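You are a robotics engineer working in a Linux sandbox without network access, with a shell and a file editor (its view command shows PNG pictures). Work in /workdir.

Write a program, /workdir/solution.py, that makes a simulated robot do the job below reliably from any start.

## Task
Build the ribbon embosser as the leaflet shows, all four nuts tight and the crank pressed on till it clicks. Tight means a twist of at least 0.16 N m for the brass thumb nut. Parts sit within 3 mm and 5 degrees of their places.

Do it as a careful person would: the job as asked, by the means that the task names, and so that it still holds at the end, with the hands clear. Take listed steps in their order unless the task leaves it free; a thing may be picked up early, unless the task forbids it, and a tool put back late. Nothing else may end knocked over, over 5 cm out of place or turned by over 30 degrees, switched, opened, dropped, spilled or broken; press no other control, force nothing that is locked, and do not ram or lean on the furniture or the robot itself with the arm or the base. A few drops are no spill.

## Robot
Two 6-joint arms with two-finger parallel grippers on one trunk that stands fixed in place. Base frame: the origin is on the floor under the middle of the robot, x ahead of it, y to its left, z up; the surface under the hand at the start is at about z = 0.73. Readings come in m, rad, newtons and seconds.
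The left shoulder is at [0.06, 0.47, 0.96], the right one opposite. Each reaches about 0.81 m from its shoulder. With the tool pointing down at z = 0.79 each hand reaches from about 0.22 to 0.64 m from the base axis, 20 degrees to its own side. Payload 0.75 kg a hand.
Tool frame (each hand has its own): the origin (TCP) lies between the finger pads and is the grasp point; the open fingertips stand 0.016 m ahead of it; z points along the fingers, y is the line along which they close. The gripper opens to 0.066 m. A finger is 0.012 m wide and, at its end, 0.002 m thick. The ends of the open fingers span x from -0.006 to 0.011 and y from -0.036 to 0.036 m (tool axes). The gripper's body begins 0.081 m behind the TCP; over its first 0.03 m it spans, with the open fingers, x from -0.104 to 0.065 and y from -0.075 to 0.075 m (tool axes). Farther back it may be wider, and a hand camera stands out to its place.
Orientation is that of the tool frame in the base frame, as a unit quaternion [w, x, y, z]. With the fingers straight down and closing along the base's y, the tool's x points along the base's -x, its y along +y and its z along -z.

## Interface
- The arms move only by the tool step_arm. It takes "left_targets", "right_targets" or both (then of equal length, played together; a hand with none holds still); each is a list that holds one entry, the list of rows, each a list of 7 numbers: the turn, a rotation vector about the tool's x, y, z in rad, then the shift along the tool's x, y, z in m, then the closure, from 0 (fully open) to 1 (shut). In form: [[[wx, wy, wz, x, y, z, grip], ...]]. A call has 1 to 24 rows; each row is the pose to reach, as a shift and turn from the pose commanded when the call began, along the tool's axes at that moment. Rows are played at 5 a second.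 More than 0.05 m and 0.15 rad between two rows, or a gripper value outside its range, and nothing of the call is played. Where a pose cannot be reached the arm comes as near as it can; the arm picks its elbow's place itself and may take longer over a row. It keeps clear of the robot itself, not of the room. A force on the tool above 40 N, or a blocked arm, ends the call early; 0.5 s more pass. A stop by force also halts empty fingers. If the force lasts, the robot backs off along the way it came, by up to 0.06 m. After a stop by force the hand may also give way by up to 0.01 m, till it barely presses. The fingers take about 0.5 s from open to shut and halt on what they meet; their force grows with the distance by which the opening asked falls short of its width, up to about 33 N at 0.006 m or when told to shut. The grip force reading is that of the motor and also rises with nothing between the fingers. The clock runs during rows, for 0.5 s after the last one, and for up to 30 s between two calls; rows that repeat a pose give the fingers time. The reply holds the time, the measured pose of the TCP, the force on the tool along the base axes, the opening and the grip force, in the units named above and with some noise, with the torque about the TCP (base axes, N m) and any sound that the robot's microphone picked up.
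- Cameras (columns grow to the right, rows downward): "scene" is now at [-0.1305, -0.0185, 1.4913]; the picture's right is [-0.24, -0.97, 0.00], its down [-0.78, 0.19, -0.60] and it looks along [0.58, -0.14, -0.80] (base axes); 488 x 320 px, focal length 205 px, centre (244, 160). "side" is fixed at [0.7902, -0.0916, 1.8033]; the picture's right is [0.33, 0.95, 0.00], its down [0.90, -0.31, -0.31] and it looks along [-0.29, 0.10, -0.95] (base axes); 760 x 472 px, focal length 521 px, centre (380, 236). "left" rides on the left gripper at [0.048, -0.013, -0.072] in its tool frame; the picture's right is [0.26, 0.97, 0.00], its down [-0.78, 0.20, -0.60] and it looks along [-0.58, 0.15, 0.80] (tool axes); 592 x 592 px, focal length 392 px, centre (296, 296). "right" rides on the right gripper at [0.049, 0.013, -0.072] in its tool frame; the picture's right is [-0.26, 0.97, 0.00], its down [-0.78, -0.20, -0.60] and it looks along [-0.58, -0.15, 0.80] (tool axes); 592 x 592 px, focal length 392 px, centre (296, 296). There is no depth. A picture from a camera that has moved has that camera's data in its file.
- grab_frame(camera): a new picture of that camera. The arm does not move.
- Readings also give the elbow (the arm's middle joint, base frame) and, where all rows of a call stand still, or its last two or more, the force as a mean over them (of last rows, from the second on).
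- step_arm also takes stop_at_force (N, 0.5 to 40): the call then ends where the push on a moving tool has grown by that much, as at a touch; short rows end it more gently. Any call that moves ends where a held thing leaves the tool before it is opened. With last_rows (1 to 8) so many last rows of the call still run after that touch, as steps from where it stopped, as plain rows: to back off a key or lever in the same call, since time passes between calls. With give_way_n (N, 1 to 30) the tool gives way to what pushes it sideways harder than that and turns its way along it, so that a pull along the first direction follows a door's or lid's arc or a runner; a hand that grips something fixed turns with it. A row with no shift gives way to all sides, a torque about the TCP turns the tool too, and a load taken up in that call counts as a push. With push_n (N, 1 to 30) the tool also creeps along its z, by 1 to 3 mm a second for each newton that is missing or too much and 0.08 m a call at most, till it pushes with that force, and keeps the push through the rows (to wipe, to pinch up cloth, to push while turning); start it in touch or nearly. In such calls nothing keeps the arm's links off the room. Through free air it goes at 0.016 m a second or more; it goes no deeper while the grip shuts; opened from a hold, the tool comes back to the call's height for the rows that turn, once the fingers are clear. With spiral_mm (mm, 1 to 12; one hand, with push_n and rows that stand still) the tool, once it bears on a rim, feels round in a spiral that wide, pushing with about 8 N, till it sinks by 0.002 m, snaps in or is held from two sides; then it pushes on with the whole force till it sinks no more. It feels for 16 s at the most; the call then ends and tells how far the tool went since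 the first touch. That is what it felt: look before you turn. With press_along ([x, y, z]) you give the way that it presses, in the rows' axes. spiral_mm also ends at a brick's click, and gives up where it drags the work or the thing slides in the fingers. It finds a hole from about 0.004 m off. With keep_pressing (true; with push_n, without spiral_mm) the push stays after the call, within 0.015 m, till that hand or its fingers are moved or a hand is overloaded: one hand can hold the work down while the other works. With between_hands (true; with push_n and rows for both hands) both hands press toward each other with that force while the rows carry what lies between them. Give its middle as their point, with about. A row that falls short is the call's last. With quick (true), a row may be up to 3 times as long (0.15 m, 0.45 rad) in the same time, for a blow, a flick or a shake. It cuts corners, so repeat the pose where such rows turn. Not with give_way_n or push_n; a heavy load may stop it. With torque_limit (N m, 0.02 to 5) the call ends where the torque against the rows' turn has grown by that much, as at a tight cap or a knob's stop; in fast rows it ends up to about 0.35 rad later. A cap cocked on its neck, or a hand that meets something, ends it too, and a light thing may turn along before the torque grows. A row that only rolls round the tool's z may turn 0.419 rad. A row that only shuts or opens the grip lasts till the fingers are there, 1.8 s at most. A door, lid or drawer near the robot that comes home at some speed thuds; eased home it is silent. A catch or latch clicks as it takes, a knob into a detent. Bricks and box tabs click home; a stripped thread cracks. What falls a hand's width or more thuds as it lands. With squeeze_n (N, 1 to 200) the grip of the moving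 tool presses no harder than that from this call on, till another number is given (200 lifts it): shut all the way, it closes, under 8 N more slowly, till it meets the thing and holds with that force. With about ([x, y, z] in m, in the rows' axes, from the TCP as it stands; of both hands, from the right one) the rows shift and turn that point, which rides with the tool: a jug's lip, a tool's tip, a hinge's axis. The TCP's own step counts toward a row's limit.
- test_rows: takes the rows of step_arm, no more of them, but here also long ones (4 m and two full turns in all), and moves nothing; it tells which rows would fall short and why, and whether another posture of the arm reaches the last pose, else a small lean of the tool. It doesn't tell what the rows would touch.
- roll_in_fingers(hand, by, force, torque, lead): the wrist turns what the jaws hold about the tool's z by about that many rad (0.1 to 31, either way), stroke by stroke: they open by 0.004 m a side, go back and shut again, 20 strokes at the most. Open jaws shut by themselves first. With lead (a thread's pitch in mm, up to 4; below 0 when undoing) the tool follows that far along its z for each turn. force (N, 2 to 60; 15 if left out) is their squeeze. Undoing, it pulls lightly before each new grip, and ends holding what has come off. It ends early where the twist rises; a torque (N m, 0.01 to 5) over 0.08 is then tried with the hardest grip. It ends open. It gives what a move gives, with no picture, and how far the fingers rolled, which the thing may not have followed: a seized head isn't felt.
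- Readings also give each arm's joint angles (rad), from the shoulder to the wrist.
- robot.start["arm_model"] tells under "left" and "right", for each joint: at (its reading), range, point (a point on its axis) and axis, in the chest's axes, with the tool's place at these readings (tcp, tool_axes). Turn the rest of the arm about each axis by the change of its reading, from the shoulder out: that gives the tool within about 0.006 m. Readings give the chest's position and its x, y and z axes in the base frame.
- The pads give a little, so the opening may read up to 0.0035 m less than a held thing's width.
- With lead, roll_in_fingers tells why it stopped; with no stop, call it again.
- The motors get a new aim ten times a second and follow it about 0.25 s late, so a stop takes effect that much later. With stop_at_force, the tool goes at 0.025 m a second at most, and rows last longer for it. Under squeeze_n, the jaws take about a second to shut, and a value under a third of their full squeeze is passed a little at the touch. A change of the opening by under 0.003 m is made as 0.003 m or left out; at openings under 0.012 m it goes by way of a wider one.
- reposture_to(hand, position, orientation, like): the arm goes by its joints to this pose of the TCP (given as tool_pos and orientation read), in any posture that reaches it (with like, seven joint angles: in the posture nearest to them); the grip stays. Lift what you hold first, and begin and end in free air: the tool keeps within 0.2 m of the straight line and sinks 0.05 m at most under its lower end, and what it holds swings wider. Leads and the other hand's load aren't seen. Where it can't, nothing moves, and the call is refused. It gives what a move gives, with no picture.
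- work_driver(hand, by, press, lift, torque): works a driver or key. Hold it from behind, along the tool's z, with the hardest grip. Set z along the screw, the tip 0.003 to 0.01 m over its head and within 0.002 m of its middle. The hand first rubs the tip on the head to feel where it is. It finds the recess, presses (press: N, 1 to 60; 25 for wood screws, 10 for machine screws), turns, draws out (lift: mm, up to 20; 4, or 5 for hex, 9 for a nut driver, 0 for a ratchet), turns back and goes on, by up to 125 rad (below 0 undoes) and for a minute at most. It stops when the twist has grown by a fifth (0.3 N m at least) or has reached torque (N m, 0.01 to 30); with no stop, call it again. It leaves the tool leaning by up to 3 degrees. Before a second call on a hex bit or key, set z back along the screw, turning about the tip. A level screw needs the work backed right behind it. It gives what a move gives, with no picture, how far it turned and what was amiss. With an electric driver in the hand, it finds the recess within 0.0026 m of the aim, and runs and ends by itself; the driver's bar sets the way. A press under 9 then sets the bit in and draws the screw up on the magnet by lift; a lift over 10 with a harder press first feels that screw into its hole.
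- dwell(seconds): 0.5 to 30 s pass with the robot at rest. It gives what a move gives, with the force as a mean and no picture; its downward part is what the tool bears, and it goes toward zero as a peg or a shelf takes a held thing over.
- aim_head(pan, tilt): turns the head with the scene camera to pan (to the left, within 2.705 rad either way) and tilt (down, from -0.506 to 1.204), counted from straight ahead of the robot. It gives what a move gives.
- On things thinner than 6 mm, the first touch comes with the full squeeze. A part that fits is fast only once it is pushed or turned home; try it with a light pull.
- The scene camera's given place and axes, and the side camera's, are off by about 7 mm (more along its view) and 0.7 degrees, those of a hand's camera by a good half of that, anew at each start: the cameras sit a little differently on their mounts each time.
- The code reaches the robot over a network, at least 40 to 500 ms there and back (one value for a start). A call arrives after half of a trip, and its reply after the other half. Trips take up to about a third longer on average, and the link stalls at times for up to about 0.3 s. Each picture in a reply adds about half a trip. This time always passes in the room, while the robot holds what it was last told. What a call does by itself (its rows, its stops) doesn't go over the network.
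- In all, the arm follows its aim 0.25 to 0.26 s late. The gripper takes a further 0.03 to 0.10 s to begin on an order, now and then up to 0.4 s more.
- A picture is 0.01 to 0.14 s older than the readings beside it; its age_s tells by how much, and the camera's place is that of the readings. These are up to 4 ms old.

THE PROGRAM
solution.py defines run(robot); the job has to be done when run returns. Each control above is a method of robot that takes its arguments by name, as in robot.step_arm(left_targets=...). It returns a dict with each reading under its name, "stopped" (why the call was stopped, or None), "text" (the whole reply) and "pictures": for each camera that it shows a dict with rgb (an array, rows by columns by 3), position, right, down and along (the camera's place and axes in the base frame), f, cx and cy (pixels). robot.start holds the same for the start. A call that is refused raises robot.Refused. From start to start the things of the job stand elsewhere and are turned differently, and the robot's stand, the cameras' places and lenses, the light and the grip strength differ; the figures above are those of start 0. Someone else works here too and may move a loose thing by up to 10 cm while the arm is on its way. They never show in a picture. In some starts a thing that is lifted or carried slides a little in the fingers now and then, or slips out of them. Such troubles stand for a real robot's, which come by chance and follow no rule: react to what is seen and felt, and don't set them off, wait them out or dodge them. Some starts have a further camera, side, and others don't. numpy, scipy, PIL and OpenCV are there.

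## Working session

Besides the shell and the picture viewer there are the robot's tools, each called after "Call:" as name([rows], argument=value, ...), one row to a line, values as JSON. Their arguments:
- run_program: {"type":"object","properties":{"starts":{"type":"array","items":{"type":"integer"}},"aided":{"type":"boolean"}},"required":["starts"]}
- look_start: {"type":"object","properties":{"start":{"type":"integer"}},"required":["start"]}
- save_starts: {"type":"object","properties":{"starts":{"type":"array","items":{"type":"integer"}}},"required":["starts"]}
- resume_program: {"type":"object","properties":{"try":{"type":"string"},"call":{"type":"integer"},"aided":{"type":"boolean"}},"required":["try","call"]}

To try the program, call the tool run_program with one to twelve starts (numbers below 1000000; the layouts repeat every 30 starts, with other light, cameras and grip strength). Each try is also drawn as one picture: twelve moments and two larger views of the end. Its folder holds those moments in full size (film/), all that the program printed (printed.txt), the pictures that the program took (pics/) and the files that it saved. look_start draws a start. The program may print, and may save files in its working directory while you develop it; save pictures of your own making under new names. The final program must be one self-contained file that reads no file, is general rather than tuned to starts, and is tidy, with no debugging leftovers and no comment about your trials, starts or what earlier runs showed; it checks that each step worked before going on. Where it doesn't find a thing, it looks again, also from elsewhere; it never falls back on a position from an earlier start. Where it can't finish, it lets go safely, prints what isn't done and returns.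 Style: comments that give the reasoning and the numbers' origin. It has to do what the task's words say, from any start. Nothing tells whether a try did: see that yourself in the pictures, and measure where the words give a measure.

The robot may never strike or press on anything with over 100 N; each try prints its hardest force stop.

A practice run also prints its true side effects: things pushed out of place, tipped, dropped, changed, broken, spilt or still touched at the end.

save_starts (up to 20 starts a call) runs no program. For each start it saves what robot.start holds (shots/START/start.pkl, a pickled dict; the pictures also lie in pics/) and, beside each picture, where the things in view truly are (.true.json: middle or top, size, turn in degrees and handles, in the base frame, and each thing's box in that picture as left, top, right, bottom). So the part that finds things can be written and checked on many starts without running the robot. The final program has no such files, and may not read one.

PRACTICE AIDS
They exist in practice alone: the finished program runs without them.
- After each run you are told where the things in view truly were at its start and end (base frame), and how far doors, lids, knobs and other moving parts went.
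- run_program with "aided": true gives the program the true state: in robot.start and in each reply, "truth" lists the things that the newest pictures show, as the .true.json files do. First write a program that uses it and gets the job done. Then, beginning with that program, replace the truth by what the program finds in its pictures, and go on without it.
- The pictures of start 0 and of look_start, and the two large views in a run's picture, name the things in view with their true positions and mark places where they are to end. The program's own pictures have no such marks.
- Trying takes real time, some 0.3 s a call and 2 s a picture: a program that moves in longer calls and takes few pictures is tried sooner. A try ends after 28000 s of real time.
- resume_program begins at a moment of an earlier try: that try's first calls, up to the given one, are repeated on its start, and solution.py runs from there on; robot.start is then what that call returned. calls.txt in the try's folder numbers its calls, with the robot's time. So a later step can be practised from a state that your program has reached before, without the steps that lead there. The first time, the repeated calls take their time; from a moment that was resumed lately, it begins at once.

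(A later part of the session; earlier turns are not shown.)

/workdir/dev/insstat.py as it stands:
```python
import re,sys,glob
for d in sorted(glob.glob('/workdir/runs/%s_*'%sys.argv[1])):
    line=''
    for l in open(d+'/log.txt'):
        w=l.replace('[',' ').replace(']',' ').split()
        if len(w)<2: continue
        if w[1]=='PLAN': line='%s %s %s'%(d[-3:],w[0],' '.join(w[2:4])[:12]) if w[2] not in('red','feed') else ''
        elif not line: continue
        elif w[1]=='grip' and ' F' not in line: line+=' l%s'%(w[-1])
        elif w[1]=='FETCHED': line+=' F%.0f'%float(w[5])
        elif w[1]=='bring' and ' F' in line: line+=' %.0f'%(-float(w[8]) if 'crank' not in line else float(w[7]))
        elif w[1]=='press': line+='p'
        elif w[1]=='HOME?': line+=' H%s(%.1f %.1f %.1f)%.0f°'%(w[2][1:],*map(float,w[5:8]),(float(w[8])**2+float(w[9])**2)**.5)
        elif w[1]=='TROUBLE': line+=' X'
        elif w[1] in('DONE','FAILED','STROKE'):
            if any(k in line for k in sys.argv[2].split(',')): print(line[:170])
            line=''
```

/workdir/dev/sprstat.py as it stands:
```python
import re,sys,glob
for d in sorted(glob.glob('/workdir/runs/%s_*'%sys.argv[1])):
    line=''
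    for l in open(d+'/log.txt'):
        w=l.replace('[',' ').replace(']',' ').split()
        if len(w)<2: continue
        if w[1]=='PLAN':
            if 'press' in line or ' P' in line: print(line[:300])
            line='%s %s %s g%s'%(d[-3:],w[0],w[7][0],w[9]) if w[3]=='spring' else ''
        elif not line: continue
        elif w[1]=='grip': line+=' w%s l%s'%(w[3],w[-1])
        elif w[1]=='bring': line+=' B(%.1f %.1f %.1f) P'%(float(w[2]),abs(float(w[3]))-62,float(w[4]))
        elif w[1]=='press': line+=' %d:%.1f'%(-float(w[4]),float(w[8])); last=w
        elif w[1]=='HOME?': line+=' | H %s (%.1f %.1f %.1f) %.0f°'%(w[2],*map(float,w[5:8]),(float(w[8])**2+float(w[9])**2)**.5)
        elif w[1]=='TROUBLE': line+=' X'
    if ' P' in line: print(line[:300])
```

```bash
cd /workdir; cat src/j_survey.py
```

```text
# ---------------------------------------------------------------- finding the loose parts

# Places to look at, in the frame's coordinates: the mat and a hand's width beside it, less frame and leaflet.
CELLS = np.array([(x, y, 0) for x in range(MAT[0], 200, 20) for y in range(MAT[2] - 100, MAT[3] + 101, 20)
                  if (abs(x) > 75 or abs(y) > 90) and (x < 145 or abs(y) > 215)]) * MM


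def well_seen(view, cameras, points, blocked):
    """Which points cameras like this view's see steeply, from near, and well inside the unblocked picture."""
    margin = cv2.distanceTransform(np.pad(1 - blocked[1:-1, 1:-1], 1).astype(np.uint8), cv2.DIST_L2, 3)
    rays = points - cameras[:, None, :3, 3]
    p, distance = rays @ cameras[:, :3, :3], np.linalg.norm(rays, axis=-1)
    return ((sample(margin, view.project(p)) * p[..., 2] / view.f > 22 * MM) & (distance < 0.38)
            & (-rays[..., 2] > np.sin(48 * DEG) * distance))


def ground(points):
    """The height of the mat or the table under points; all in the frame's coordinates."""
    x, y = points[..., 0] / MM, points[..., 1] / MM
    return np.where((x > MAT[0] - 5) & (y > MAT[2]) & (y < MAT[3]), MAT_TOP, TABLE_TOP) * MM


def at_edge(frame, kind, T):
    """Whether a part there may lean on a side edge of the mat."""
    return -4 * MM < abs(apply(inv(frame) @ T, kind.middle)[1]) - MAT[3] * MM < kind.radius + 4 * MM


def lying_prior(frame, kind, T, shift, angle):
    """How far a lying part may be from a pose: it keeps its tilt unless it leans on the mat's edge."""
    edge = at_edge(frame, kind, T)
    return spread(T, np.array([1, 1, 1 if edge else 0.5]) * shift, np.array([1 if edge else 0.08, 0.3 if edge else 0.08, 1]) * angle,
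                  frame[:3, :3])


def paints(view, frame):
    """Masks of the kit's colours.

    They are told by the logarithms of a pixel's colour over the mat's, which light and colour cast
    leave alone. In red over green and green over blue the table reads (0.17, 0.24), brass
    (0.25, 0.8), blue (-0.25, -0.45) and red (1, 0); black is at least 0.65 darker than the mat.
    """
    logs = np.log(cv2.blur(view.rgb, (3, 3)) + 4)
    uv = view.pixel(apply(frame, CELLS[np.abs(CELLS[:, 1]) < (MAT[3] - 15) * MM]))
    uv = uv[sample(view.free, uv) > 0.99]
    logs -= np.median(sample(logs, uv), 0) if len(uv) > 8 else np.median(logs[view.free > 0], 0)
    light, red, yellow = logs[..., 1], logs[..., 0] - logs[..., 1], logs[..., 1] - logs[..., 2]
    grey = (np.abs(red) < 0.11) & (np.abs(yellow) < 0.15)
    return {"pale": grey & (light > -0.7), "black": grey & (light < -0.62), "red": red > 0.6,
            "blue": (yellow < -0.22) & (red < -0.1), "brass": (yellow > 0.55) & (red < 0.5),
            "teal": (red < -0.3) & (yellow > -0.15)}


class Search:
    """Finds the loose parts in a picture: those with a telling colour first, then the pale ones."""

    def __init__(self, view, frame, fixed, known):
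        self.view, self.frame, self.fixed, self.found = view, frame, fixed, []
        self.paints, self.open = paints(view, frame), view.free > 0
        for solid, T in fixed:
            self.rule_out(solid, T)
        self.in_sight = self.open.astype(np.float32)
        for thing in known:         # what is plainly still there needn't be searched for
            if self.sight(thing.kind, thing.pose) > 0.9 and not at_edge(frame, thing.kind, thing.pose):
                fit = self.fitted(thing.kind, thing.pose)
                if fit.merit > 2.2:
                    self.accept([fit])
        v, u = np.indices(view.free.shape, np.float32)
        places = apply(inv(frame), view.on_level(np.stack([u, v], -1), frame[2, 3]))[..., :2] / MM
        x, y = places[..., 0], np.abs(places[..., 1])
        self.area = (x > MAT[0] - 12) & (x < 230) & (y < MAT[3] + 130) & ((x < 143) | (y > 218))
        for paint, kinds in (("red", [SPRING]), ("blue", [BLUE]), ("teal", [CRANK]), ("brass", [BRASS, NUT]), ("black", [PLAIN, BLACK])):
            self.explain(self.paints[paint], kinds)
        # A pale part shows by edges that no colour accounts for, or by being grey beside the mat.
        pale = cv2.erode(self.paints["pale"].astype(np.uint8), np.ones((7, 7))) > 0
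        slope = np.linalg.norm(np.r_["-1", view.dx, view.dy], axis=2)
        sharp = slope - cv2.morphologyEx(slope, cv2.MORPH_OPEN, np.ones((7, 7)))        # unlike a shadow's rim
        edges = (sharp > 3.5 * view.grain) & (np.abs(y - MAT[3]) > 7)
        self.explain(pale & (edges | (y > MAT[3] + 7)), [TRAY, BAR, WHITE], gaps=11)
        view.edge_maps.clear()

    def rule_out(self, solid, T):
        self.open &= cv2.dilate(self.view.cover(solid, T), np.ones((7, 7))) == 0

    def accept(self, fits):
        """Takes the first of the fits for true, and those of its kind that come near it for its rivals."""
        best = fits[0]
        best.rivals = [fit.pose for fit in fits[:4] if fit.kind is best.kind and fit.score > 0.75 * best.score]
        self.found.append(best)
        self.rule_out(best.kind.solid, best.pose)

    def sight(self, kind, T):
        """The share of a part there that is in the picture and not behind the fingers or the frame."""
        return sample(self.in_sight, self.view.pixel(apply(T, kind.points))).mean()

    def explain(self, signs, kinds, gaps=5):
        """Fits parts of these kinds to the patches of a mask, the densest first, till none is left."""
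        signs = signs & self.area
        for _ in range(14):
            patches = cv2.morphologyEx((signs & self.open).astype(np.uint8), cv2.MORPH_CLOSE, np.ones((gaps, gaps)))
            seed = cv2.minMaxLoc(cv2.blur(patches.astype(np.float32), (31, 31)) * patches)[3]
            scale = self.view.f * MM / apply(inv(self.view.camera), self.view.on_level(seed, self.frame[2, 3]))[2]
            labels = cv2.connectedComponents(patches & cv2.circle(np.zeros_like(patches), seed, int(abs(60 * scale)), 1, -1))[1]
            patch = (labels == labels[seed[::-1]]) & (labels > 0)
            area = patch.sum() / scale ** 2         # in square mm
            if area < 50:
                return
            centre = np.argwhere(patch).mean(0)[::-1]
            fits = sorted((fit for kind in kinds if area > min(0.25 * kind.least_area, 250)
                           for fit in self.candidates(kind, patch, centre, scale)), key=lambda fit: -fit.merit)
            before = (patch & self.open).sum()
            if fits and fits[0].merit > 0.3:
                self.accept(fits)
            if (patch & self.open).sum() > 0.95 * before:
                signs &= ~patch

    def laid(self, kind, axes, pixel, tilted):
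        """The pose of a part so turned, in the frame's axes, that rests with its middle at a pixel."""
        T, height = self.frame @ pose(axes=axes), kind.radius / 2
        for _ in range(3):
            T[:3, 3] = self.view.on_level(pixel, self.frame[2, 3] + height) - T[:3, :3] @ kind.middle
            points = apply(inv(self.frame) @ T, np.r_[kind.middle[None], kind.solid.corners, kind.solid.points[::3]])
            height += ((ground(points) if tilted else ground(points[0])) - points[:, 2]).max()
        return T

    def candidates(self, kind, patch, centre, scale):
        """Fits from the best few of all ways to lie, each shifted over the patch."""
        view, maps = self.view, self.view.edge_map(4)
        grow = 2 * int(scale * (28 if kind is TRAY else 20 if kind is CRANK else 9)) + 1       # how far its middle may be from a patch
        spots = np.argwhere(cv2.dilate(patch.astype(np.uint8), np.ones((grow, grow)))[::3, ::3])[:, ::-1] * 3
        place = apply(inv(self.frame), view.on_level(centre, self.frame[2, 3]))
        tilts = (0, 15, 27) if abs(abs(place[1]) - (MAT[3] + 12) * MM) < 35 * MM and kind.radius < 40 * MM else (0,)
        steps = int(np.ceil(kind.radius / MM * scale * 30 * DEG / 7))       # seven pixels apart at the rim
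        ways = []
        for tilt, axes in itertools.product(tilts, kind.lyings):
            lean = turn(-np.sign(place[1]) * tilt * DEG * X)[:3, :3]
            T = self.laid(kind, lean @ axes, centre, tilt)
            points, tangents = view.edges(kind.solid, T, pitch=max(3, kind.radius / (8 * MM)))
            if len(points) < 15:
                continue
            best = 0.0, None, None
            for yaw in ((np.arange(steps) + 0.5) / steps - 0.5) * 30 * DEG:
                turned_axes = lean @ turn(yaw * Z)[:3, :3] @ axes
                U = pose(apply(T, kind.middle), self.frame[:3, :3] @ turned_axes) @ pose(-kind.middle)
                uv = view.pixel(apply(U, points))
                way = view.pixel(apply(U, points + tangents * 0.1 * MM)) - uv
                direction = np.round(np.arctan2(way[:, 0], -way[:, 1]) * 8 / np.pi).astype(np.int32) % 8
                u, v = (np.clip((uv[:, k] - centre[k]).round().astype(np.int32) + spots[:, k, None].astype(np.int32), 0, size - 1)
                        for k, size in ((0, maps.shape[2]), (1, maps.shape[1])))
                merit = maps.take((direction * maps.shape[1] + v) * maps.shape[2] + u).sum(1) / (len(points) + 15)
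                if merit.max() > best[0]:
                    best = merit.max(), turned_axes, spots[merit.argmax()]
            if best[0]:
                ways.append((*best, tilt))
        for _, axes, spot, tilt in sorted(ways, key=lambda way: -way[0])[:3 + 2 * len(tilts)]:
            yield self.fitted(kind, self.laid(kind, axes, spot.astype(float), tilt))

    def fitted(self, kind, T):
        """A fit with its merit, which is positive if enough edges agree that are its own, and the colour too."""
        view = self.view
        fit = Fit([view], kind.solid, T, lying_prior(self.frame, kind, T, 3 * MM, 6 * DEG), self.fixed, reach=5, pitch=2.5, worth=60)
        covered = (view.cover(kind.solid, fit.pose) > 0) & (self.in_sight > 0)
        rim = cv2.erode(covered.astype(np.uint8), np.ones((3, 3))) != covered
        colour = (covered & ~rim & self.paints[kind.paint] & self.open).sum() / max(1, (covered & ~rim).sum())
        own = (rim & self.open).sum() / max(1, rim.sum())
        fit.kind, fit.sight = kind, self.sight(kind, fit.pose)
        x, y, _ = apply(inv(self.frame) @ fit.pose, kind.middle) / MM
        agreement = (fit.score + fit.weakest) / 2 * min(1, colour / kind.painted) * min(1, own / 0.92)
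        fit.merit = (agreement - (0.36 if kind.paint == "pale" else 0.26)) * np.sqrt(fit.count) * (fit.sight > 0.4 and (x < 150 or abs(y) > 208))
        return fit


class Surveyor(Bench):
    def overlook(self, arm, need):
        """Takes the picture that shows most of the cells in need of a look, and lessens their need.

        Returns None where little is to be gained.
        """
        cells, view = apply(self.frame, CELLS), arm.last_view
        swivel, lean, roll, height = self.dice.uniform([-1, 0, -2.5, 0.17], [1, 0.7, 2.5, 0.23], (2500, 4)).T
        places = cells[self.dice.choice(len(cells), len(roll), p=need / need.sum())] + np.outer(height, Z)
        tools = spins(2, arm.bearing(places) + swivel) @ spins(1, -lean) @ DOWN @ spins(2, roll)
        tools[:, :3, 3] = places - np.c_[((tools @ arm.mount)[:, :2, 2] * height[:, None]), np.zeros(len(roll))]
        q = arm.joints(tools)
        good = (strain(q) < 0.7) & self.relief().clear(tools, finger_points(FULL_OPENING)[::4], 2)
        if not good.any():
            return None
        q, cameras = q[good], tools[good] @ arm.mount
        gain = well_seen(view, cameras, cells, view.cover(fingers(FULL_OPENING), view.hand[1])) @ need
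        best = np.argmax(gain * (1 - 0.03 * np.abs(q - arm.q).sum(1)))
        if gain[best] < 12:
            return None
        arm.opening = FULL_OPENING
        self.travel(arm, q[best])
        view = arm.look()
        need[well_seen(view, view.camera[None], cells, np.maximum(1 - view.free, view.cover(FRAME, self.frame)))[0]] *= 0.1
        return view

    def loose(self, kind=None):
        return [t for t in self.things if t.seat is None and kind in (None, t.kind)
                and not any(arm.held and arm.held[0] is t for arm in self.arms)]

    def take_in(self, view):
        """Lets a picture vote on which parts lie where."""
        fixed = [(FRAME, self.frame)] + self.built()
        search, confirmed = Search(view, self.frame, fixed, self.loose()), []
        for fit in search.found:
            middle = apply(fit.pose, fit.kind.middle)
            same = [t for t in self.loose(fit.kind) if np.linalg.norm(t.middle - middle) < max(14 * MM, 0.5 * fit.kind.radius)]
            confirmed += same
            if fit.sight > 0.75:
                thing = same[0] if same else Thing(fit.kind, fit.pose)
                if not same:
                    self.things.append(thing)
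                    confirmed.append(thing)
                if fit.merit > max((merit for merit, _ in thing.guesses), default=0):
                    thing.pose = fit.pose
                thing.votes += fit.merit
                thing.guesses += [(fit.merit * 0.8 ** k, T) for k, T in enumerate(fit.rivals)]
        for thing in self.loose():
            sight = search.sight(thing.kind, thing.pose) * (np.linalg.norm(thing.middle - view.camera[:3, 3]) < 0.4)
            if sight > 0.7:
                thing.views.append(view.cut_out(apply(thing.pose, thing.kind.points)))
            if sight > 0.95 and thing not in confirmed:
                thing.votes -= 1.5

    def neighbours(self, thing, frame=None):
        """What may hide a part of this thing; shifted along with the frame if that is seen elsewhere."""
        near = [(solid, T) for solid, T in self.placed([thing]) + [(FRAME, self.frame)]
                if np.linalg.norm(apply(T, solid.corners).mean(0) - thing.middle) < 0.14]
        return near if frame is None else [(solid, frame @ inv(self.frame) @ T) for solid, T in near]

    def take_stock(self):
        """Keeps as many of each kind as the kit has, and gives each the pose that suits all its pictures best."""
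        for kind in KINDS:
            wanted = kind.count - sum(t.kind is kind for t in self.things) + len(self.loose(kind))
            ranked = sorted(self.loose(kind), key=lambda t: -t.votes)
            self.things = [t for t in self.things if t not in ranked or (t in ranked[:wanted] and t.votes > 1)]
        for thing in self.loose():
            if thing.guesses and thing.views:
                kind, guesses = thing.kind, []
                for _, T in sorted(thing.guesses, key=lambda guess: -guess[0]):
                    if all(apart(kind.nearest(T, U), U)[1] > 9 * DEG for U in guesses):
                        guesses.append(T)
                fits = [Fit(thing.views[-5:], kind.solid, T, lying_prior(self.frame, kind, T, 4 * MM, 10 * DEG),
                            self.neighbours(thing), reach=7, worth=60) for T in guesses[:6]]
                thing.pose = max(fits, key=lambda fit: fit.score).pose

    def survey(self, near=None):
        """Looks round a place, or else over the whole bench, until every part of the kit is accounted for."""
        for thing in self.loose():
            thing.votes = min(thing.votes, 3)
        for attempt in range(3):
            wanted = np.ones(len(CELLS), bool)
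            if near is not None and attempt == 0:
                wanted = np.linalg.norm((apply(self.frame, CELLS) - near)[:, :2], axis=1) < 0.13
            for arm in sorted(self.arms, key=self.is_parked):
                need = np.where(wanted & (CELLS[:, 1] * arm.sign > -0.01), 1, 1e-6)
                for _ in range(7):
                    view = self.overlook(arm, need)
                    if view is None:
                        break
                    self.take_in(view)
                # How a part leans on the mat's edge shows only when it is seen from a second side.
                for thing in self.loose():
                    if thing.guesses and thing.votes > 1 and at_edge(self.frame, thing.kind, thing.pose) and thing.middle[1] * arm.sign > 0:
                        with contextlib.suppress(Trouble):
                            self.take_in(self.look_at(arm, thing.middle, 0.17, 45 * DEG, self.dice.uniform(-0.5, 0.5)))
            self.take_stock()
            if len(self.things) == sum(kind.count for kind in KINDS):
                break
        for thing in self.things:
            thing.views, thing.guesses = [], []
```

```bash
cd /workdir; sed -n 95,216p src/c_view.py; cat dev/ed.py dev/smoke.py dev/r.py dev/util.py
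```

```text
        return self.edge_maps[slack]

    def edge_peaks(self, uv, normal, reach):
        """Offsets along the normals at which the picture has edges, and their strengths (0 to 1)."""
        steps = np.arange(-reach - 1, reach + 2)
        tangent = normal @ [[0, 1], [-1, 0]]
        at = (uv[:, None, None] + steps[:, None, None] * normal[:, None, None]
              + np.array([-1.5, 0, 1.5])[:, None] * tangent[:, None, None])
        dx, dy = sample(self.dx, at).mean(2), sample(self.dy, at).mean(2)
        across, along = (np.linalg.norm(dx * d[:, 0, None, None] + dy * d[:, 1, None, None], axis=2)
                         for d in (normal, tangent))
        before, here, after = across[:, :-2], across[:, 1:-1], across[:, 2:]
        peak = (here >= before) & (here > after) & (sample(self.free, at[:, 1:-1, 1]) > 0.5)
        offset = steps[1:-1] + peak * 0.5 * (after - before) / np.maximum(2 * here - before - after, 1e-6)
        clear = np.maximum(here - 2 * along[:, 1:-1] - self.grain, 0) * peak
        return offset, clear / (clear + 3 * self.grain)


class Match:
    """The edges that a picture offers round the outline of a solid at a guessed pose."""

    def __init__(self, view, solid, T, others, reach, pitch=3.0):
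        self.view = view
        self.points, self.tangents = view.edges(solid, T, others, pitch)
        if len(self.points):
            M = inv(view.camera) @ T
            self.uv = view.project(apply(M, self.points))
            ahead = view.project(apply(M, self.points + self.tangents * 0.1 * MM))
            self.normal = unit(ahead - self.uv) @ [[0, -1], [1, 0]]
            self.offsets, self.strengths = view.edge_peaks(self.uv, self.normal, int(np.ceil(reach)))

    def pull(self, T, aside, blur):
        """Each point's offset to the edges within about blur pixels, the trust in it, and the
        offset's derivatives by a twist of the solid and by the camera's being aside."""
        M = inv(self.view.camera) @ T
        p = apply(M, self.points) + [*aside, 0]
        gap = self.offsets - ((self.view.project(p) - self.uv) * self.normal).sum(1)[:, None]
        w = self.strengths * np.exp(-0.5 * (gap / blur) ** 2)
        total = w.sum(1)
        slope = np.c_[self.normal, -(self.normal * p[:, :2]).sum(1) / p[:, 2]] * self.view.f / p[:, 2:]
        own = slope @ M[:3, :3]
        return ((w * gap).sum(1) / np.maximum(total, 1e-9), total / (total + 0.15),
                np.c_[np.cross(self.points, own), own], slope[:, :2])


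def spread(T, shift, angle, axes=np.eye(3)):
    """Information matrix on a twist of T, from standard deviations along the given base axes."""
    B = np.kron(np.eye(2), axes.T @ T[:3, :3])
    return B.T @ np.diag(1 / np.r_[np.broadcast_to(angle, 3), np.broadcast_to(shift, 3)] ** 2) @ B


class Fit:
    """The pose at which a solid's edges lie on those of one or more pictures.

    It is drawn to the guess by the prior. The pictures' edges attract from reach pixels away at
    first, and from ever nearer. score is the share of the outline that ends up on an edge, and
    weakest is that share for the direction that does worst.
    Neighbouring points share their errors, so all together count as no more than worth points
    that are each a pixel unsure.
    """

    def __init__(self, views, solid, guess, prior, others=(), reach=8.0, start=None, pitch=3.0, worth=25):
        T = guess if start is None else start
        self.score, self.weakest, self.count, self.information = 0.0, 0.0, 0, prior
        blur, asides = reach / 2, np.zeros((len(views), 2))
        firmness = 1 / (1.2 * MM if len(views) > 1 else 1e-6) ** 2      # by so much two pictures disagree
        while True:
            matches = {k: Match(v, solid, T, others, 2.5 * blur + 1 + 3 * (len(views) > 1), pitch) for k, v in enumerate(views)}
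            seeing = [k for k, match in matches.items() if len(match.points)]
            if not seeing:
                break
            for _ in range(5):
                gap, trust, J, beside = zip(*(matches[k].pull(T, asides[k], blur) for k in seeing))
                gap, trust, J = np.concatenate(gap), np.concatenate(trust), np.c_[np.concatenate(J), block_diag(*beside)]
                w = trust / max(1.0, blur / 2) ** 2 / (1 + len(trust) / (worth * len(seeing)))
                information = block_diag(prior, firmness * np.eye(2 * len(seeing))) + (J.T * w) @ J
                back = np.r_[prior @ to_twist(inv(guess) @ T), firmness * asides[seeing].ravel()]
                step = np.linalg.solve(information, J.T @ (w * gap) - back)
                T, self.information = T @ from_twist(step[:6]), information[:6, :6]
                asides[seeing] += step[6:].reshape(-1, 2)
            if blur <= 0.8:
                hits = trust * np.exp(-gap ** 2) / 0.85
                normals = np.concatenate([matches[k].normal for k in seeing])
                shares = np.linalg.solve(normals.T @ normals + 1e-3 * np.eye(2), (normals.T * hits) @ normals)
                self.score, self.weakest, self.count = hits.mean(), np.linalg.eigvals(shares).real.min(), len(hits)
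                break
            blur = max(0.8, blur / 1.8)
        self.pose = T


DRAWS = np.random.default_rng(0).normal(size=(4000, 6)).astype(np.float32)


def scan(view, solid, guess, prior, others=(), slack=4, draws=2000):
    """Of random poses round a guess, the one whose outline meets most edges: (merit, pose)."""
    points, tangents = view.edges(solid, guess, others, pitch=slack + 1)
    if len(points) < 10:
        return 0.0, guess
    keep = np.linspace(0, len(points) - 1, min(len(points), 200)).astype(int)
    points, tangents = points[keep], tangents[keep]
    M = inv(view.camera) @ guess
    p = apply(M, points)
    uv = view.project(p)
    way = view.project(apply(M, points + tangents * 0.1 * MM)) - uv
    direction = np.round(np.arctan2(way[:, 0], -way[:, 1]) * 8 / np.pi).astype(np.int32) % 8
    twists = DRAWS[:draws] @ np.linalg.cholesky(np.linalg.inv(prior)).T.astype(np.float32)
    maps = view.edge_map(slack)
    index = direction
    for k, size in ((1, maps.shape[1]), (0, maps.shape[2])):       # pixels move linearly with small twists
        slope = (M[k, :3] - p[:, k, None] / p[:, 2:] * M[2, :3]) * view.f / p[:, 2:]
        moved = twists @ np.c_[np.cross(points, slope), slope].T.astype(np.float32) + (uv[:, k] + 0.5).astype(np.float32)
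        index = index * size + np.clip(moved, 0, size - 1).astype(np.int32)
    merit = maps.take(index).mean(1)
    return float(merit.max()), guess @ from_twist(twists[merit.argmax()].astype(float))


def find(view, solid, guess, prior, others=(), slack=4, worth=25):
    """A fit that also succeeds when the guess is many pixels off."""
    rough = scan(view, solid, guess, prior / 1.5, others, 2 * slack)[1]
    finer = scan(view, solid, rough, prior * 6, others, slack)[1]
    fits = [Fit([view], solid, guess, prior, others, reach=1.5 * slack, start=start, worth=worth) for start in (finer, guess)]
    return max(fits, key=lambda fit: fit.score)
def sub(f,a,b):
    f='/workdir/src/'+f if not f.startswith(('/','dev')) else f
    s=open(f).read(); assert s.count(a)==1,(f,a,s.count(a)); open(f,'w').write(s.replace(a,b))
# runs solution.py's run() up to the first robot call
import runpy,os,sys,traceback
os.makedirs('/tmp/smoke',exist_ok=True);os.chdir('/tmp/smoke')
class Done(BaseException): pass
class R:
    start={};Refused=KeyError
    def __getattr__(s,n):
        def f(**k): raise Done(n)
        return f
try: runpy.run_path('/workdir/solution.py')['run'](R())
except Done as e: print('smoke ok',e)
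import sys;sys.path.insert(0,'/workdir/dev')
from t_all import *
def restore(b,d):
    b.frame=d['frame'];b.things=[]
    for t in d['things']:
        k=G[t['kind']];n=Thing(k,None);n.__dict__.update(t,kind=k,setbacks=n.setbacks);b.things.append(n)
    for a,s in zip(b.arms,d['arms']):
        a.__dict__.update(s)
        if a.held: a.held=(b.things[a.held[0]],a.held[1])
def state(run,call):
    b=mk(0);d=glob.glob('/workdir/runs/%s*'%run)[0];restore(b,pickle.load(open('%s/view%04d.pkl'%(d,call),'rb'))['state']);return b
if __name__=='__main__':
    b=state('027',484);a=b.arms[1];goals=SEATS[17].stations(b.frame)
    s,T=destination(a,b.relief(),goals);print(goals.index(s));q=a.joints(pose(s.way)@T@inv(a.held[1]));print(a.q,q)
    rel=b.relief();pts=b.sweep(a)
    for name,q0 in(('out',a.q),('in',q)):
      for back, lift in itertools.product((0, 0.03, 0.07), (0, 0.06, 0.14, 0.25, 0.4, 0.6)):
        drawn = a.joints(a.tool(q0) @ pose(-back * Z));path = [q0, drawn, drawn - [0, lift, 0, 0, 0, 0]]
        P=a.tool(a.divided(path,.004,.03)[1:])
        print(name,back,lift,'strain %.1f'%strain(drawn),rel.clear(a.tool(path[-1]),pts,2),'%.1f %.1f'%(rel.room(P,pts,0).min()*1e3,rel.room(P,BODY_POINTS,1).min()*1e3))
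import glob,pickle,sys,os,json,time
G={}
def load(upto='z'):
    src=''.join(open(f).read() for f in sorted(glob.glob('/workdir/src/*.py')) if os.path.basename(f)[0]<=upto)
    open('/tmp/sol_dev_%s.py'%upto,'w').write(src)
    exec(compile(src,'/tmp/sol_dev_%s.py'%upto,'exec'),G)
    return {k:v for k,v in G.items() if not k.startswith('__')}
import numpy as np, cv2
np.set_printoptions(precision=2,suppress=True,linewidth=170)
def overlay(view,items,sc=2,crop=None,size=None,gamma=0.7,others=(),flip=False):
    """items: (solid,T); crop 'auto' centres on the first"""
    im=(255*(view.rgb[...,::-1]/255.)**gamma).astype(np.uint8)
    x0=y0=0
    if crop is not None:
        if isinstance(crop,str):
            uv=view.pixel(G['apply'](items[0][1],items[0][0].corners));c=(uv.min(0)+uv.max(0))/2;h=int(min(300,max(uv.max(0)-uv.min(0))*0.65+6))
            c=np.clip(c,0,591);crop=(int(c[0])-h,int(c[1])-h,int(c[0])+h,int(c[1])+h)
        x0,y0,x1,y1=crop
        im=cv2.copyMakeBorder(im,400,400,400,400,cv2.BORDER_CONSTANT)[y0+400:y1+400,x0+400:x1+400]
    if size: sc=size/im.shape[0]
    im=cv2.resize(im,(size,size) if size else None,fx=sc,fy=sc,interpolation=cv2.INTER_CUBIC)
    cols=[(0,255,255),(255,0,255),(0,255,0),(255,255,0),(0,0,255)]
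    for k,(s,T) in enumerate(items):
        p,_=view.edges(s,T,others,pitch=max(1.5,6/sc))
        if len(p):
            for u in view.pixel(G['apply'](T,p)):
                cv2.circle(im,(int(((u[0]-x0+.5)*sc-.5)*8),int(((u[1]-y0+.5)*sc-.5)*8)),6,cols[k%5],-1,cv2.LINE_AA,3)
    return np.ascontiguousarray(im[::-1,::-1]) if flip else im
def label(im,t):
    for k,l in enumerate(str(t).split('\n')): cv2.putText(im,l,(3,14+14*k),0,0.45,(0,0,0),3);cv2.putText(im,l,(3,14+14*k),0,0.45,(255,255,255),1)
    return im
def grid(T,cols,out='/tmp/a.png'):
    T=list(T)
    while len(T)%cols:T.append(T[0]*0)
    cv2.imwrite(out,np.vstack([np.hstack(T[k:k+cols]) for k in range(0,len(T),cols)]))
def shots(run): return pickle.load(open(glob.glob('/workdir/runs/%s*/shots.pkl'%run)[0],'rb'))
def loadview(run,call):
    """View + state dumped by hooks at that call"""
    import glob
    from PIL import Image
    d=glob.glob('/workdir/runs/%s*'%run)[0] if not run.startswith('/') else run
    v=pickle.load(open('%s/view%04d.pkl'%(d,call),'rb'))
    if 'pic' in v: pic=dict(v['pic'],rgb=cv2.imdecode(v['pic']['rgb'],1))
    else:
        best=None
        for f in glob.glob('%s/pics/*_%s.json'%(d,v['side'])):
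            if 'true' in f: continue
            k=int(os.path.basename(f).split('_')[0])
            if True:
                j=json.load(open(f));e=np.linalg.norm(np.array(j['position'])-v['given'][:3,3])+1e-6*abs(k-call)
                if best is None or e<best[0]: best=e,f,j
        pic=dict(best[2],rgb=np.array(Image.open(best[1][:-4]+'png').convert('RGB')))
    view=G['View'](pic);view.camera=v['camera'];view.q=v['q'];view.hand=(G['fingers'](v['width']),v['tool'])
    view.free=1.0-cv2.dilate(view.cover(*view.hand),np.ones((7,7))).astype(np.float32)
    st=v['state'];view.d=v;view.frame=st['frame']
    view.things=[dict(t,kind=G[t['kind']]) for t in st['things']]
    a=st['arms'][v['side']=='right'];view.arm=a
    view.held=None if not a['held'] else (view.things[a['held'][0]]['kind'],v['tool']@a['held'][1])
    return view
def built(view):
    return G['Solid'].joined([(G['FRAME'],np.eye(4))]+[(t['kind'].solid,t['seat']) for t in view.things if t['seat'] is not None])
```

```bash
cd /workdir; export OMP_NUM_THREADS=1; python3 dev/sprstat.py 031 2>&1 | cut -c1-220 | head -40; echo; python3 dev/insstat.py 031 crank | cut -c1-200 | head -20; cat dev/cr1.py; cat dev/t_tab.py
```

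```text
300 344 l g5 w15.6 l30 B(0.7 1.0 94.5) P 4:105.3 8:103.3 11:103.0 14:100.3 17:99.9 20:99.8 23:99.8 26:99.8 0:100.0 | H 0.81 (0.2 -0.1 0.1) 0°
300 374 r g5 w15.6 l30 B(0.3 -0.1 97.8) P 4:107.0 8:105.5 11:104.5 14:104.2 17:103.9 20:103.8 23:103.6 X B(3.1 -2.9 135.5) P w15.6 l31
300 416 r g5 w15.6 l29 B(6.2 -4.4 121.2) P 4:127.7 8:127.4 11:127.1 14:113.5 17:112.1 20:112.1 X B(-6.9 0.3 127.2) P w14.8 l31 X X X
302 384 l g0 w15.5 l1 B(-153.6 -49.1 -1.9) P
302 444 r g38 w15.1 l10 B(1.6 0.3 100.6) P 4:110.9 8:106.5 11:102.6 14:100.2 17:100.0 0:102.7 | H 0.68 (-2.5 -0.4 2.8) 2° | H 0.77 (-0.9 -0.5 0.3) 3°
305 320 l g36 w15.5 l0 B(-0.8 0.8 93.6) P 4:104.8 8:101.9 11:99.9 0:100.0 | H 0.72 (0.9 -0.2 -0.2) 1°
305 343 r g36 w15.1 l0 B(0.5 -0.5 98.3) P 4:109.8 8:107.9 11:105.0 14:104.2 17:101.8 20:98.6 0:99.0 | H 0.80 (-0.9 -0.1 0.3) 2°
306 326 l g38 w15.6 l10 B(0.8 0.0 97.3) P 4:108.9 8:107.2 11:105.3 14:103.0 17:100.2 0:100.0 | H 0.60 (-2.9 0.8 2.7) 2° | H 0.64 (-1.8 1.7 1.5) 3°
313 336 l g7 w15.5 l40 B(0.5 -1.6 98.9) P 4:104.9 8:104.6 11:101.2 14:100.7 17:100.3 20:98.6 23:97.6 26:95.9 0:96.3 | H 0.81 (-0.5 0.7 0.0) 0°
313 365 l g12 w15.0 l30 B(-123.9 -17.2 19.0) P
313 382 r g3 w15.5 l20 B(0.0 0.7 115.8) P 4:106.7 8:103.7 11:102.9 14:102.4 17:102.2 20:102.1 23:101.8 26:101.8 0:101.6 | H 0.82 (-0.3 -1.2 3.6) 1° | H 0.68 (-0.4 -1.5 2.9) 2° | H 0.76 (0.1 -1.2 2.6) 2° | H 0.57 (-2.9 -1
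317 402 l g6 w16.0 l30 B(0.3 -0.9 99.6) P 4:106.4 8:104.0 11:102.2 14:101.7 17:100.8 20:98.7 23:97.7 26:97.5 0:97.9 | H 0.70 (-0.3 0.7 0.3) 1° | H 0.73 (0.1 0.7 -0.1) 1°
317 433 r g5 w16.0 l29 B(0.4 -3.4 100.0) P 4:111.1 8:103.8 11:102.0 14:100.0 17:98.5 20:98.2 0:99.2 | H 0.79 (0.7 0.1 0.3) 1°
320 351 l g5 w16.0 l30 B(1.3 -1.1 98.7) P 4:105.2 8:100.9 11:99.4 14:99.2 17:98.3 20:97.4 0:97.5 | H 0.84 (-0.6 0.1 -0.2) 0°
320 380 l g10 w15.0 l41 B(-183.6 42.9 19.3) P
320 420 r g1 w15.8 l10 B(-0.7 0.8 115.5) P 4:107.2 8:104.7 11:102.6 14:100.7 17:100.3 20:98.8 0:98.5 | H 0.79 (-0.9 -1.2 0.0) 1°
322 373 l g32 w15.6 l20 B(-0.1 0.8 95.7) P 4:101.2 8:100.4 11:100.3 14:100.1 17:100.0 20:100.0 23:100.0 26:100.0 0:100.4 | H 0.82 (0.5 1.3 4.5) 0° | H 0.72 (0.7 1.2 4.5) 0° | H 0.73 (-0.8 1.1 5.9) 0° | H 0.78 (0.2 1.6 5.
322 450 r g28 w16.0 l40 B(5.8 -4.1 120.1) P 4:115.6 8:113.2 11:111.8 14:110.2 17:109.9 X B(-4.6 -4.2 130.1) P w14.8 l40
322 499 r g9 w16.0 l41 B(8.8 -2.2 114.9) P 4:125.6 8:123.9 11:122.7 14:122.1 17:121.9 20:121.8 23:121.7 26:121.7 0:122.3 | H 0.16 (-0.7 -0.7 -0.4) 0° | H 0.13 (-4.6 4.0 0.3) 4° | H 0.20 (2.3 0.8 8.8) 3° | H 0.22 (-0.8 0.
322 574 l g10 w14.8 l50 B(-5.7 14.0 116.1) P 4:128.9 8:128.9 11:128.8 14:128.8 17:128.6 20:128.8 23:128.8 26:128.8 0:177.4 | H 0.00 (0.0 0.0 -0.0) 0° | H 0.18 (1.3 2.5 -0.0) 1° | H 0.21 (0.1 -1.2 8.3) 0° | H 0.18 (-0.4 -
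326 293 l g38 w15.6 l9 B(-0.6 0.2 97.1) P 4:109.9 8:105.8 11:103.1 14:101.4 17:100.5 0:100.9 | H 0.71 (-2.2 0.7 2.6) 1° | H 0.75 (-0.5 0.7 -0.0) 2°
326 322 l g10 w15.4 l50 B(0.7 -0.9 97.1) P 4:106.2 8:105.4 11:104.3 14:99.0 0:99.1 | H 0.56 (0.5 -1.5 8.2) 1° | H 0.76 (-0.4 0.2 -0.0) 1°
327 410 r g32 w15.9 l20 B(0.4 -0.3 96.0) P 4:98.9 8:97.1 11:95.9 14:94.3 17:90.0 0:89.8 | H 0.77 (-0.7 0.1 0.0) 1°

300 1201 crank 0.97 l19 F1 4p 3 H.64(-0.3 -4.8 -2.7)8°p H.63(-1.2 -0.1 0.0)1°
302 955 crank 1.7 l20 F1 6pp -3 5p 3 H.67(2.8 -5.2 -2.1)11°p H.66(-0.2 0.1 0.3)1°
305 1037 crank 1.72 l20 F1 0 2 H.65(-0.4 -3.1 -2.2)5°p H.65(-0.5 0.4 0.1)2°
306 951 crank 3.7 l20 F1 4p 4 H.64(-1.5 -1.9 -2.5)5°p H.64(-1.3 0.3 0.4)1°
313 1009 crank 1.8 l19 F1 1 2 H.69(-1.8 -1.7 -2.6)6°p H.60(-1.2 0.1 -0.3)2°
317 1101 crank -14.72 l19 F1 2p 1 H.67(-1.9 -4.1 -2.8)6°p H.66(-1.1 0.3 1.1)0°
326 960 crank 8.04 l20 F1 6pp 1 6pp -0 6pp -1 6pp 3 H.67(-1.7 -5.1 -2.2)5°p H.65(-1.3 0.2 -0.8)1°
import sys;sys.path.insert(0,'/workdir/dev')
from pl import *
from util import *
T=[]
for run,c in (('031_start317',1072),('031_start317',1129),('031_start300',1229)):
    d=glob.glob('/workdir/runs/%s*'%run)[0];v=loadview(d,c);b=state(run,c);a=b.arms[1];seat=SEATS[-1];th=[t for t in b.things if t.kind is CRANK][0]
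    fit=b.sight_in_seat(a,v,th,seat,0.012);print(fit.score,apply(fit.pose,BOSS)*1e3)
    F=b.frame_as_seen(a,v,seat.pose[:3,3])
    T.append(label(overlay(v,[(CRANK.solid,F@fit.pose)],size=530,crop=(96,30,496,430)),str(c)))
grid(T,3)
# clearance of the table plans
import sys;sys.path.insert(0,'/workdir/dev')
from t_all import *
from scipy.spatial import cKDTree
for n in map(int,sys.argv[1:]):
    b=mk(n);out=[];t0=time.time()
    for seat in SEATS:
        if seat.kind is not TRAY:
            if seat.kind is not CRANK and b.loose(seat.kind): b.loose(seat.kind)[0].seat=seat.pose
            continue
        goals=seat.stations(b.frame);s=''
        for hop in range(5):
            try: t,a,g,sy,st=b.choose(seat.kind,goals)
            except Trouble: s+='FAIL';break
            a.held=t,inv(t.kind.grips[g,sy]);a.width=t.kind.widths[g];st2,T=destination(a,b.relief(),goals if st in goals else [st],a.width)
            tool=T@inv(a.held[1]);a.held=None;s+='%s g%d'%(a.side[0].upper(),g)
            if st in goals:
                tree=cKDTree(np.concatenate([apply(U,S.points) for S,U in [(FRAME,b.frame)]+b.built()]))
                d=[tree.query(apply(approach(tool),P).reshape(-1,3))[0].min()*1e3 for P in (fingers(a.width+.007).points,BODY_POINTS)]
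                q=a.joints(tool)
                s+=' goal%d clear %.1f %.1f strain %.2f q2 %.2f q3 %.2f'%(goals.index(st2),*d,strain(q),q[1],q[2]);break
            t.pose=T;s+='> '
        t.seat=seat.pose;out.append(s)
    print(n,(b.frame[:2,3]*1e3).round(),'%.0fs'%(time.time()-t0),' | '.join(out),flush=True)
```

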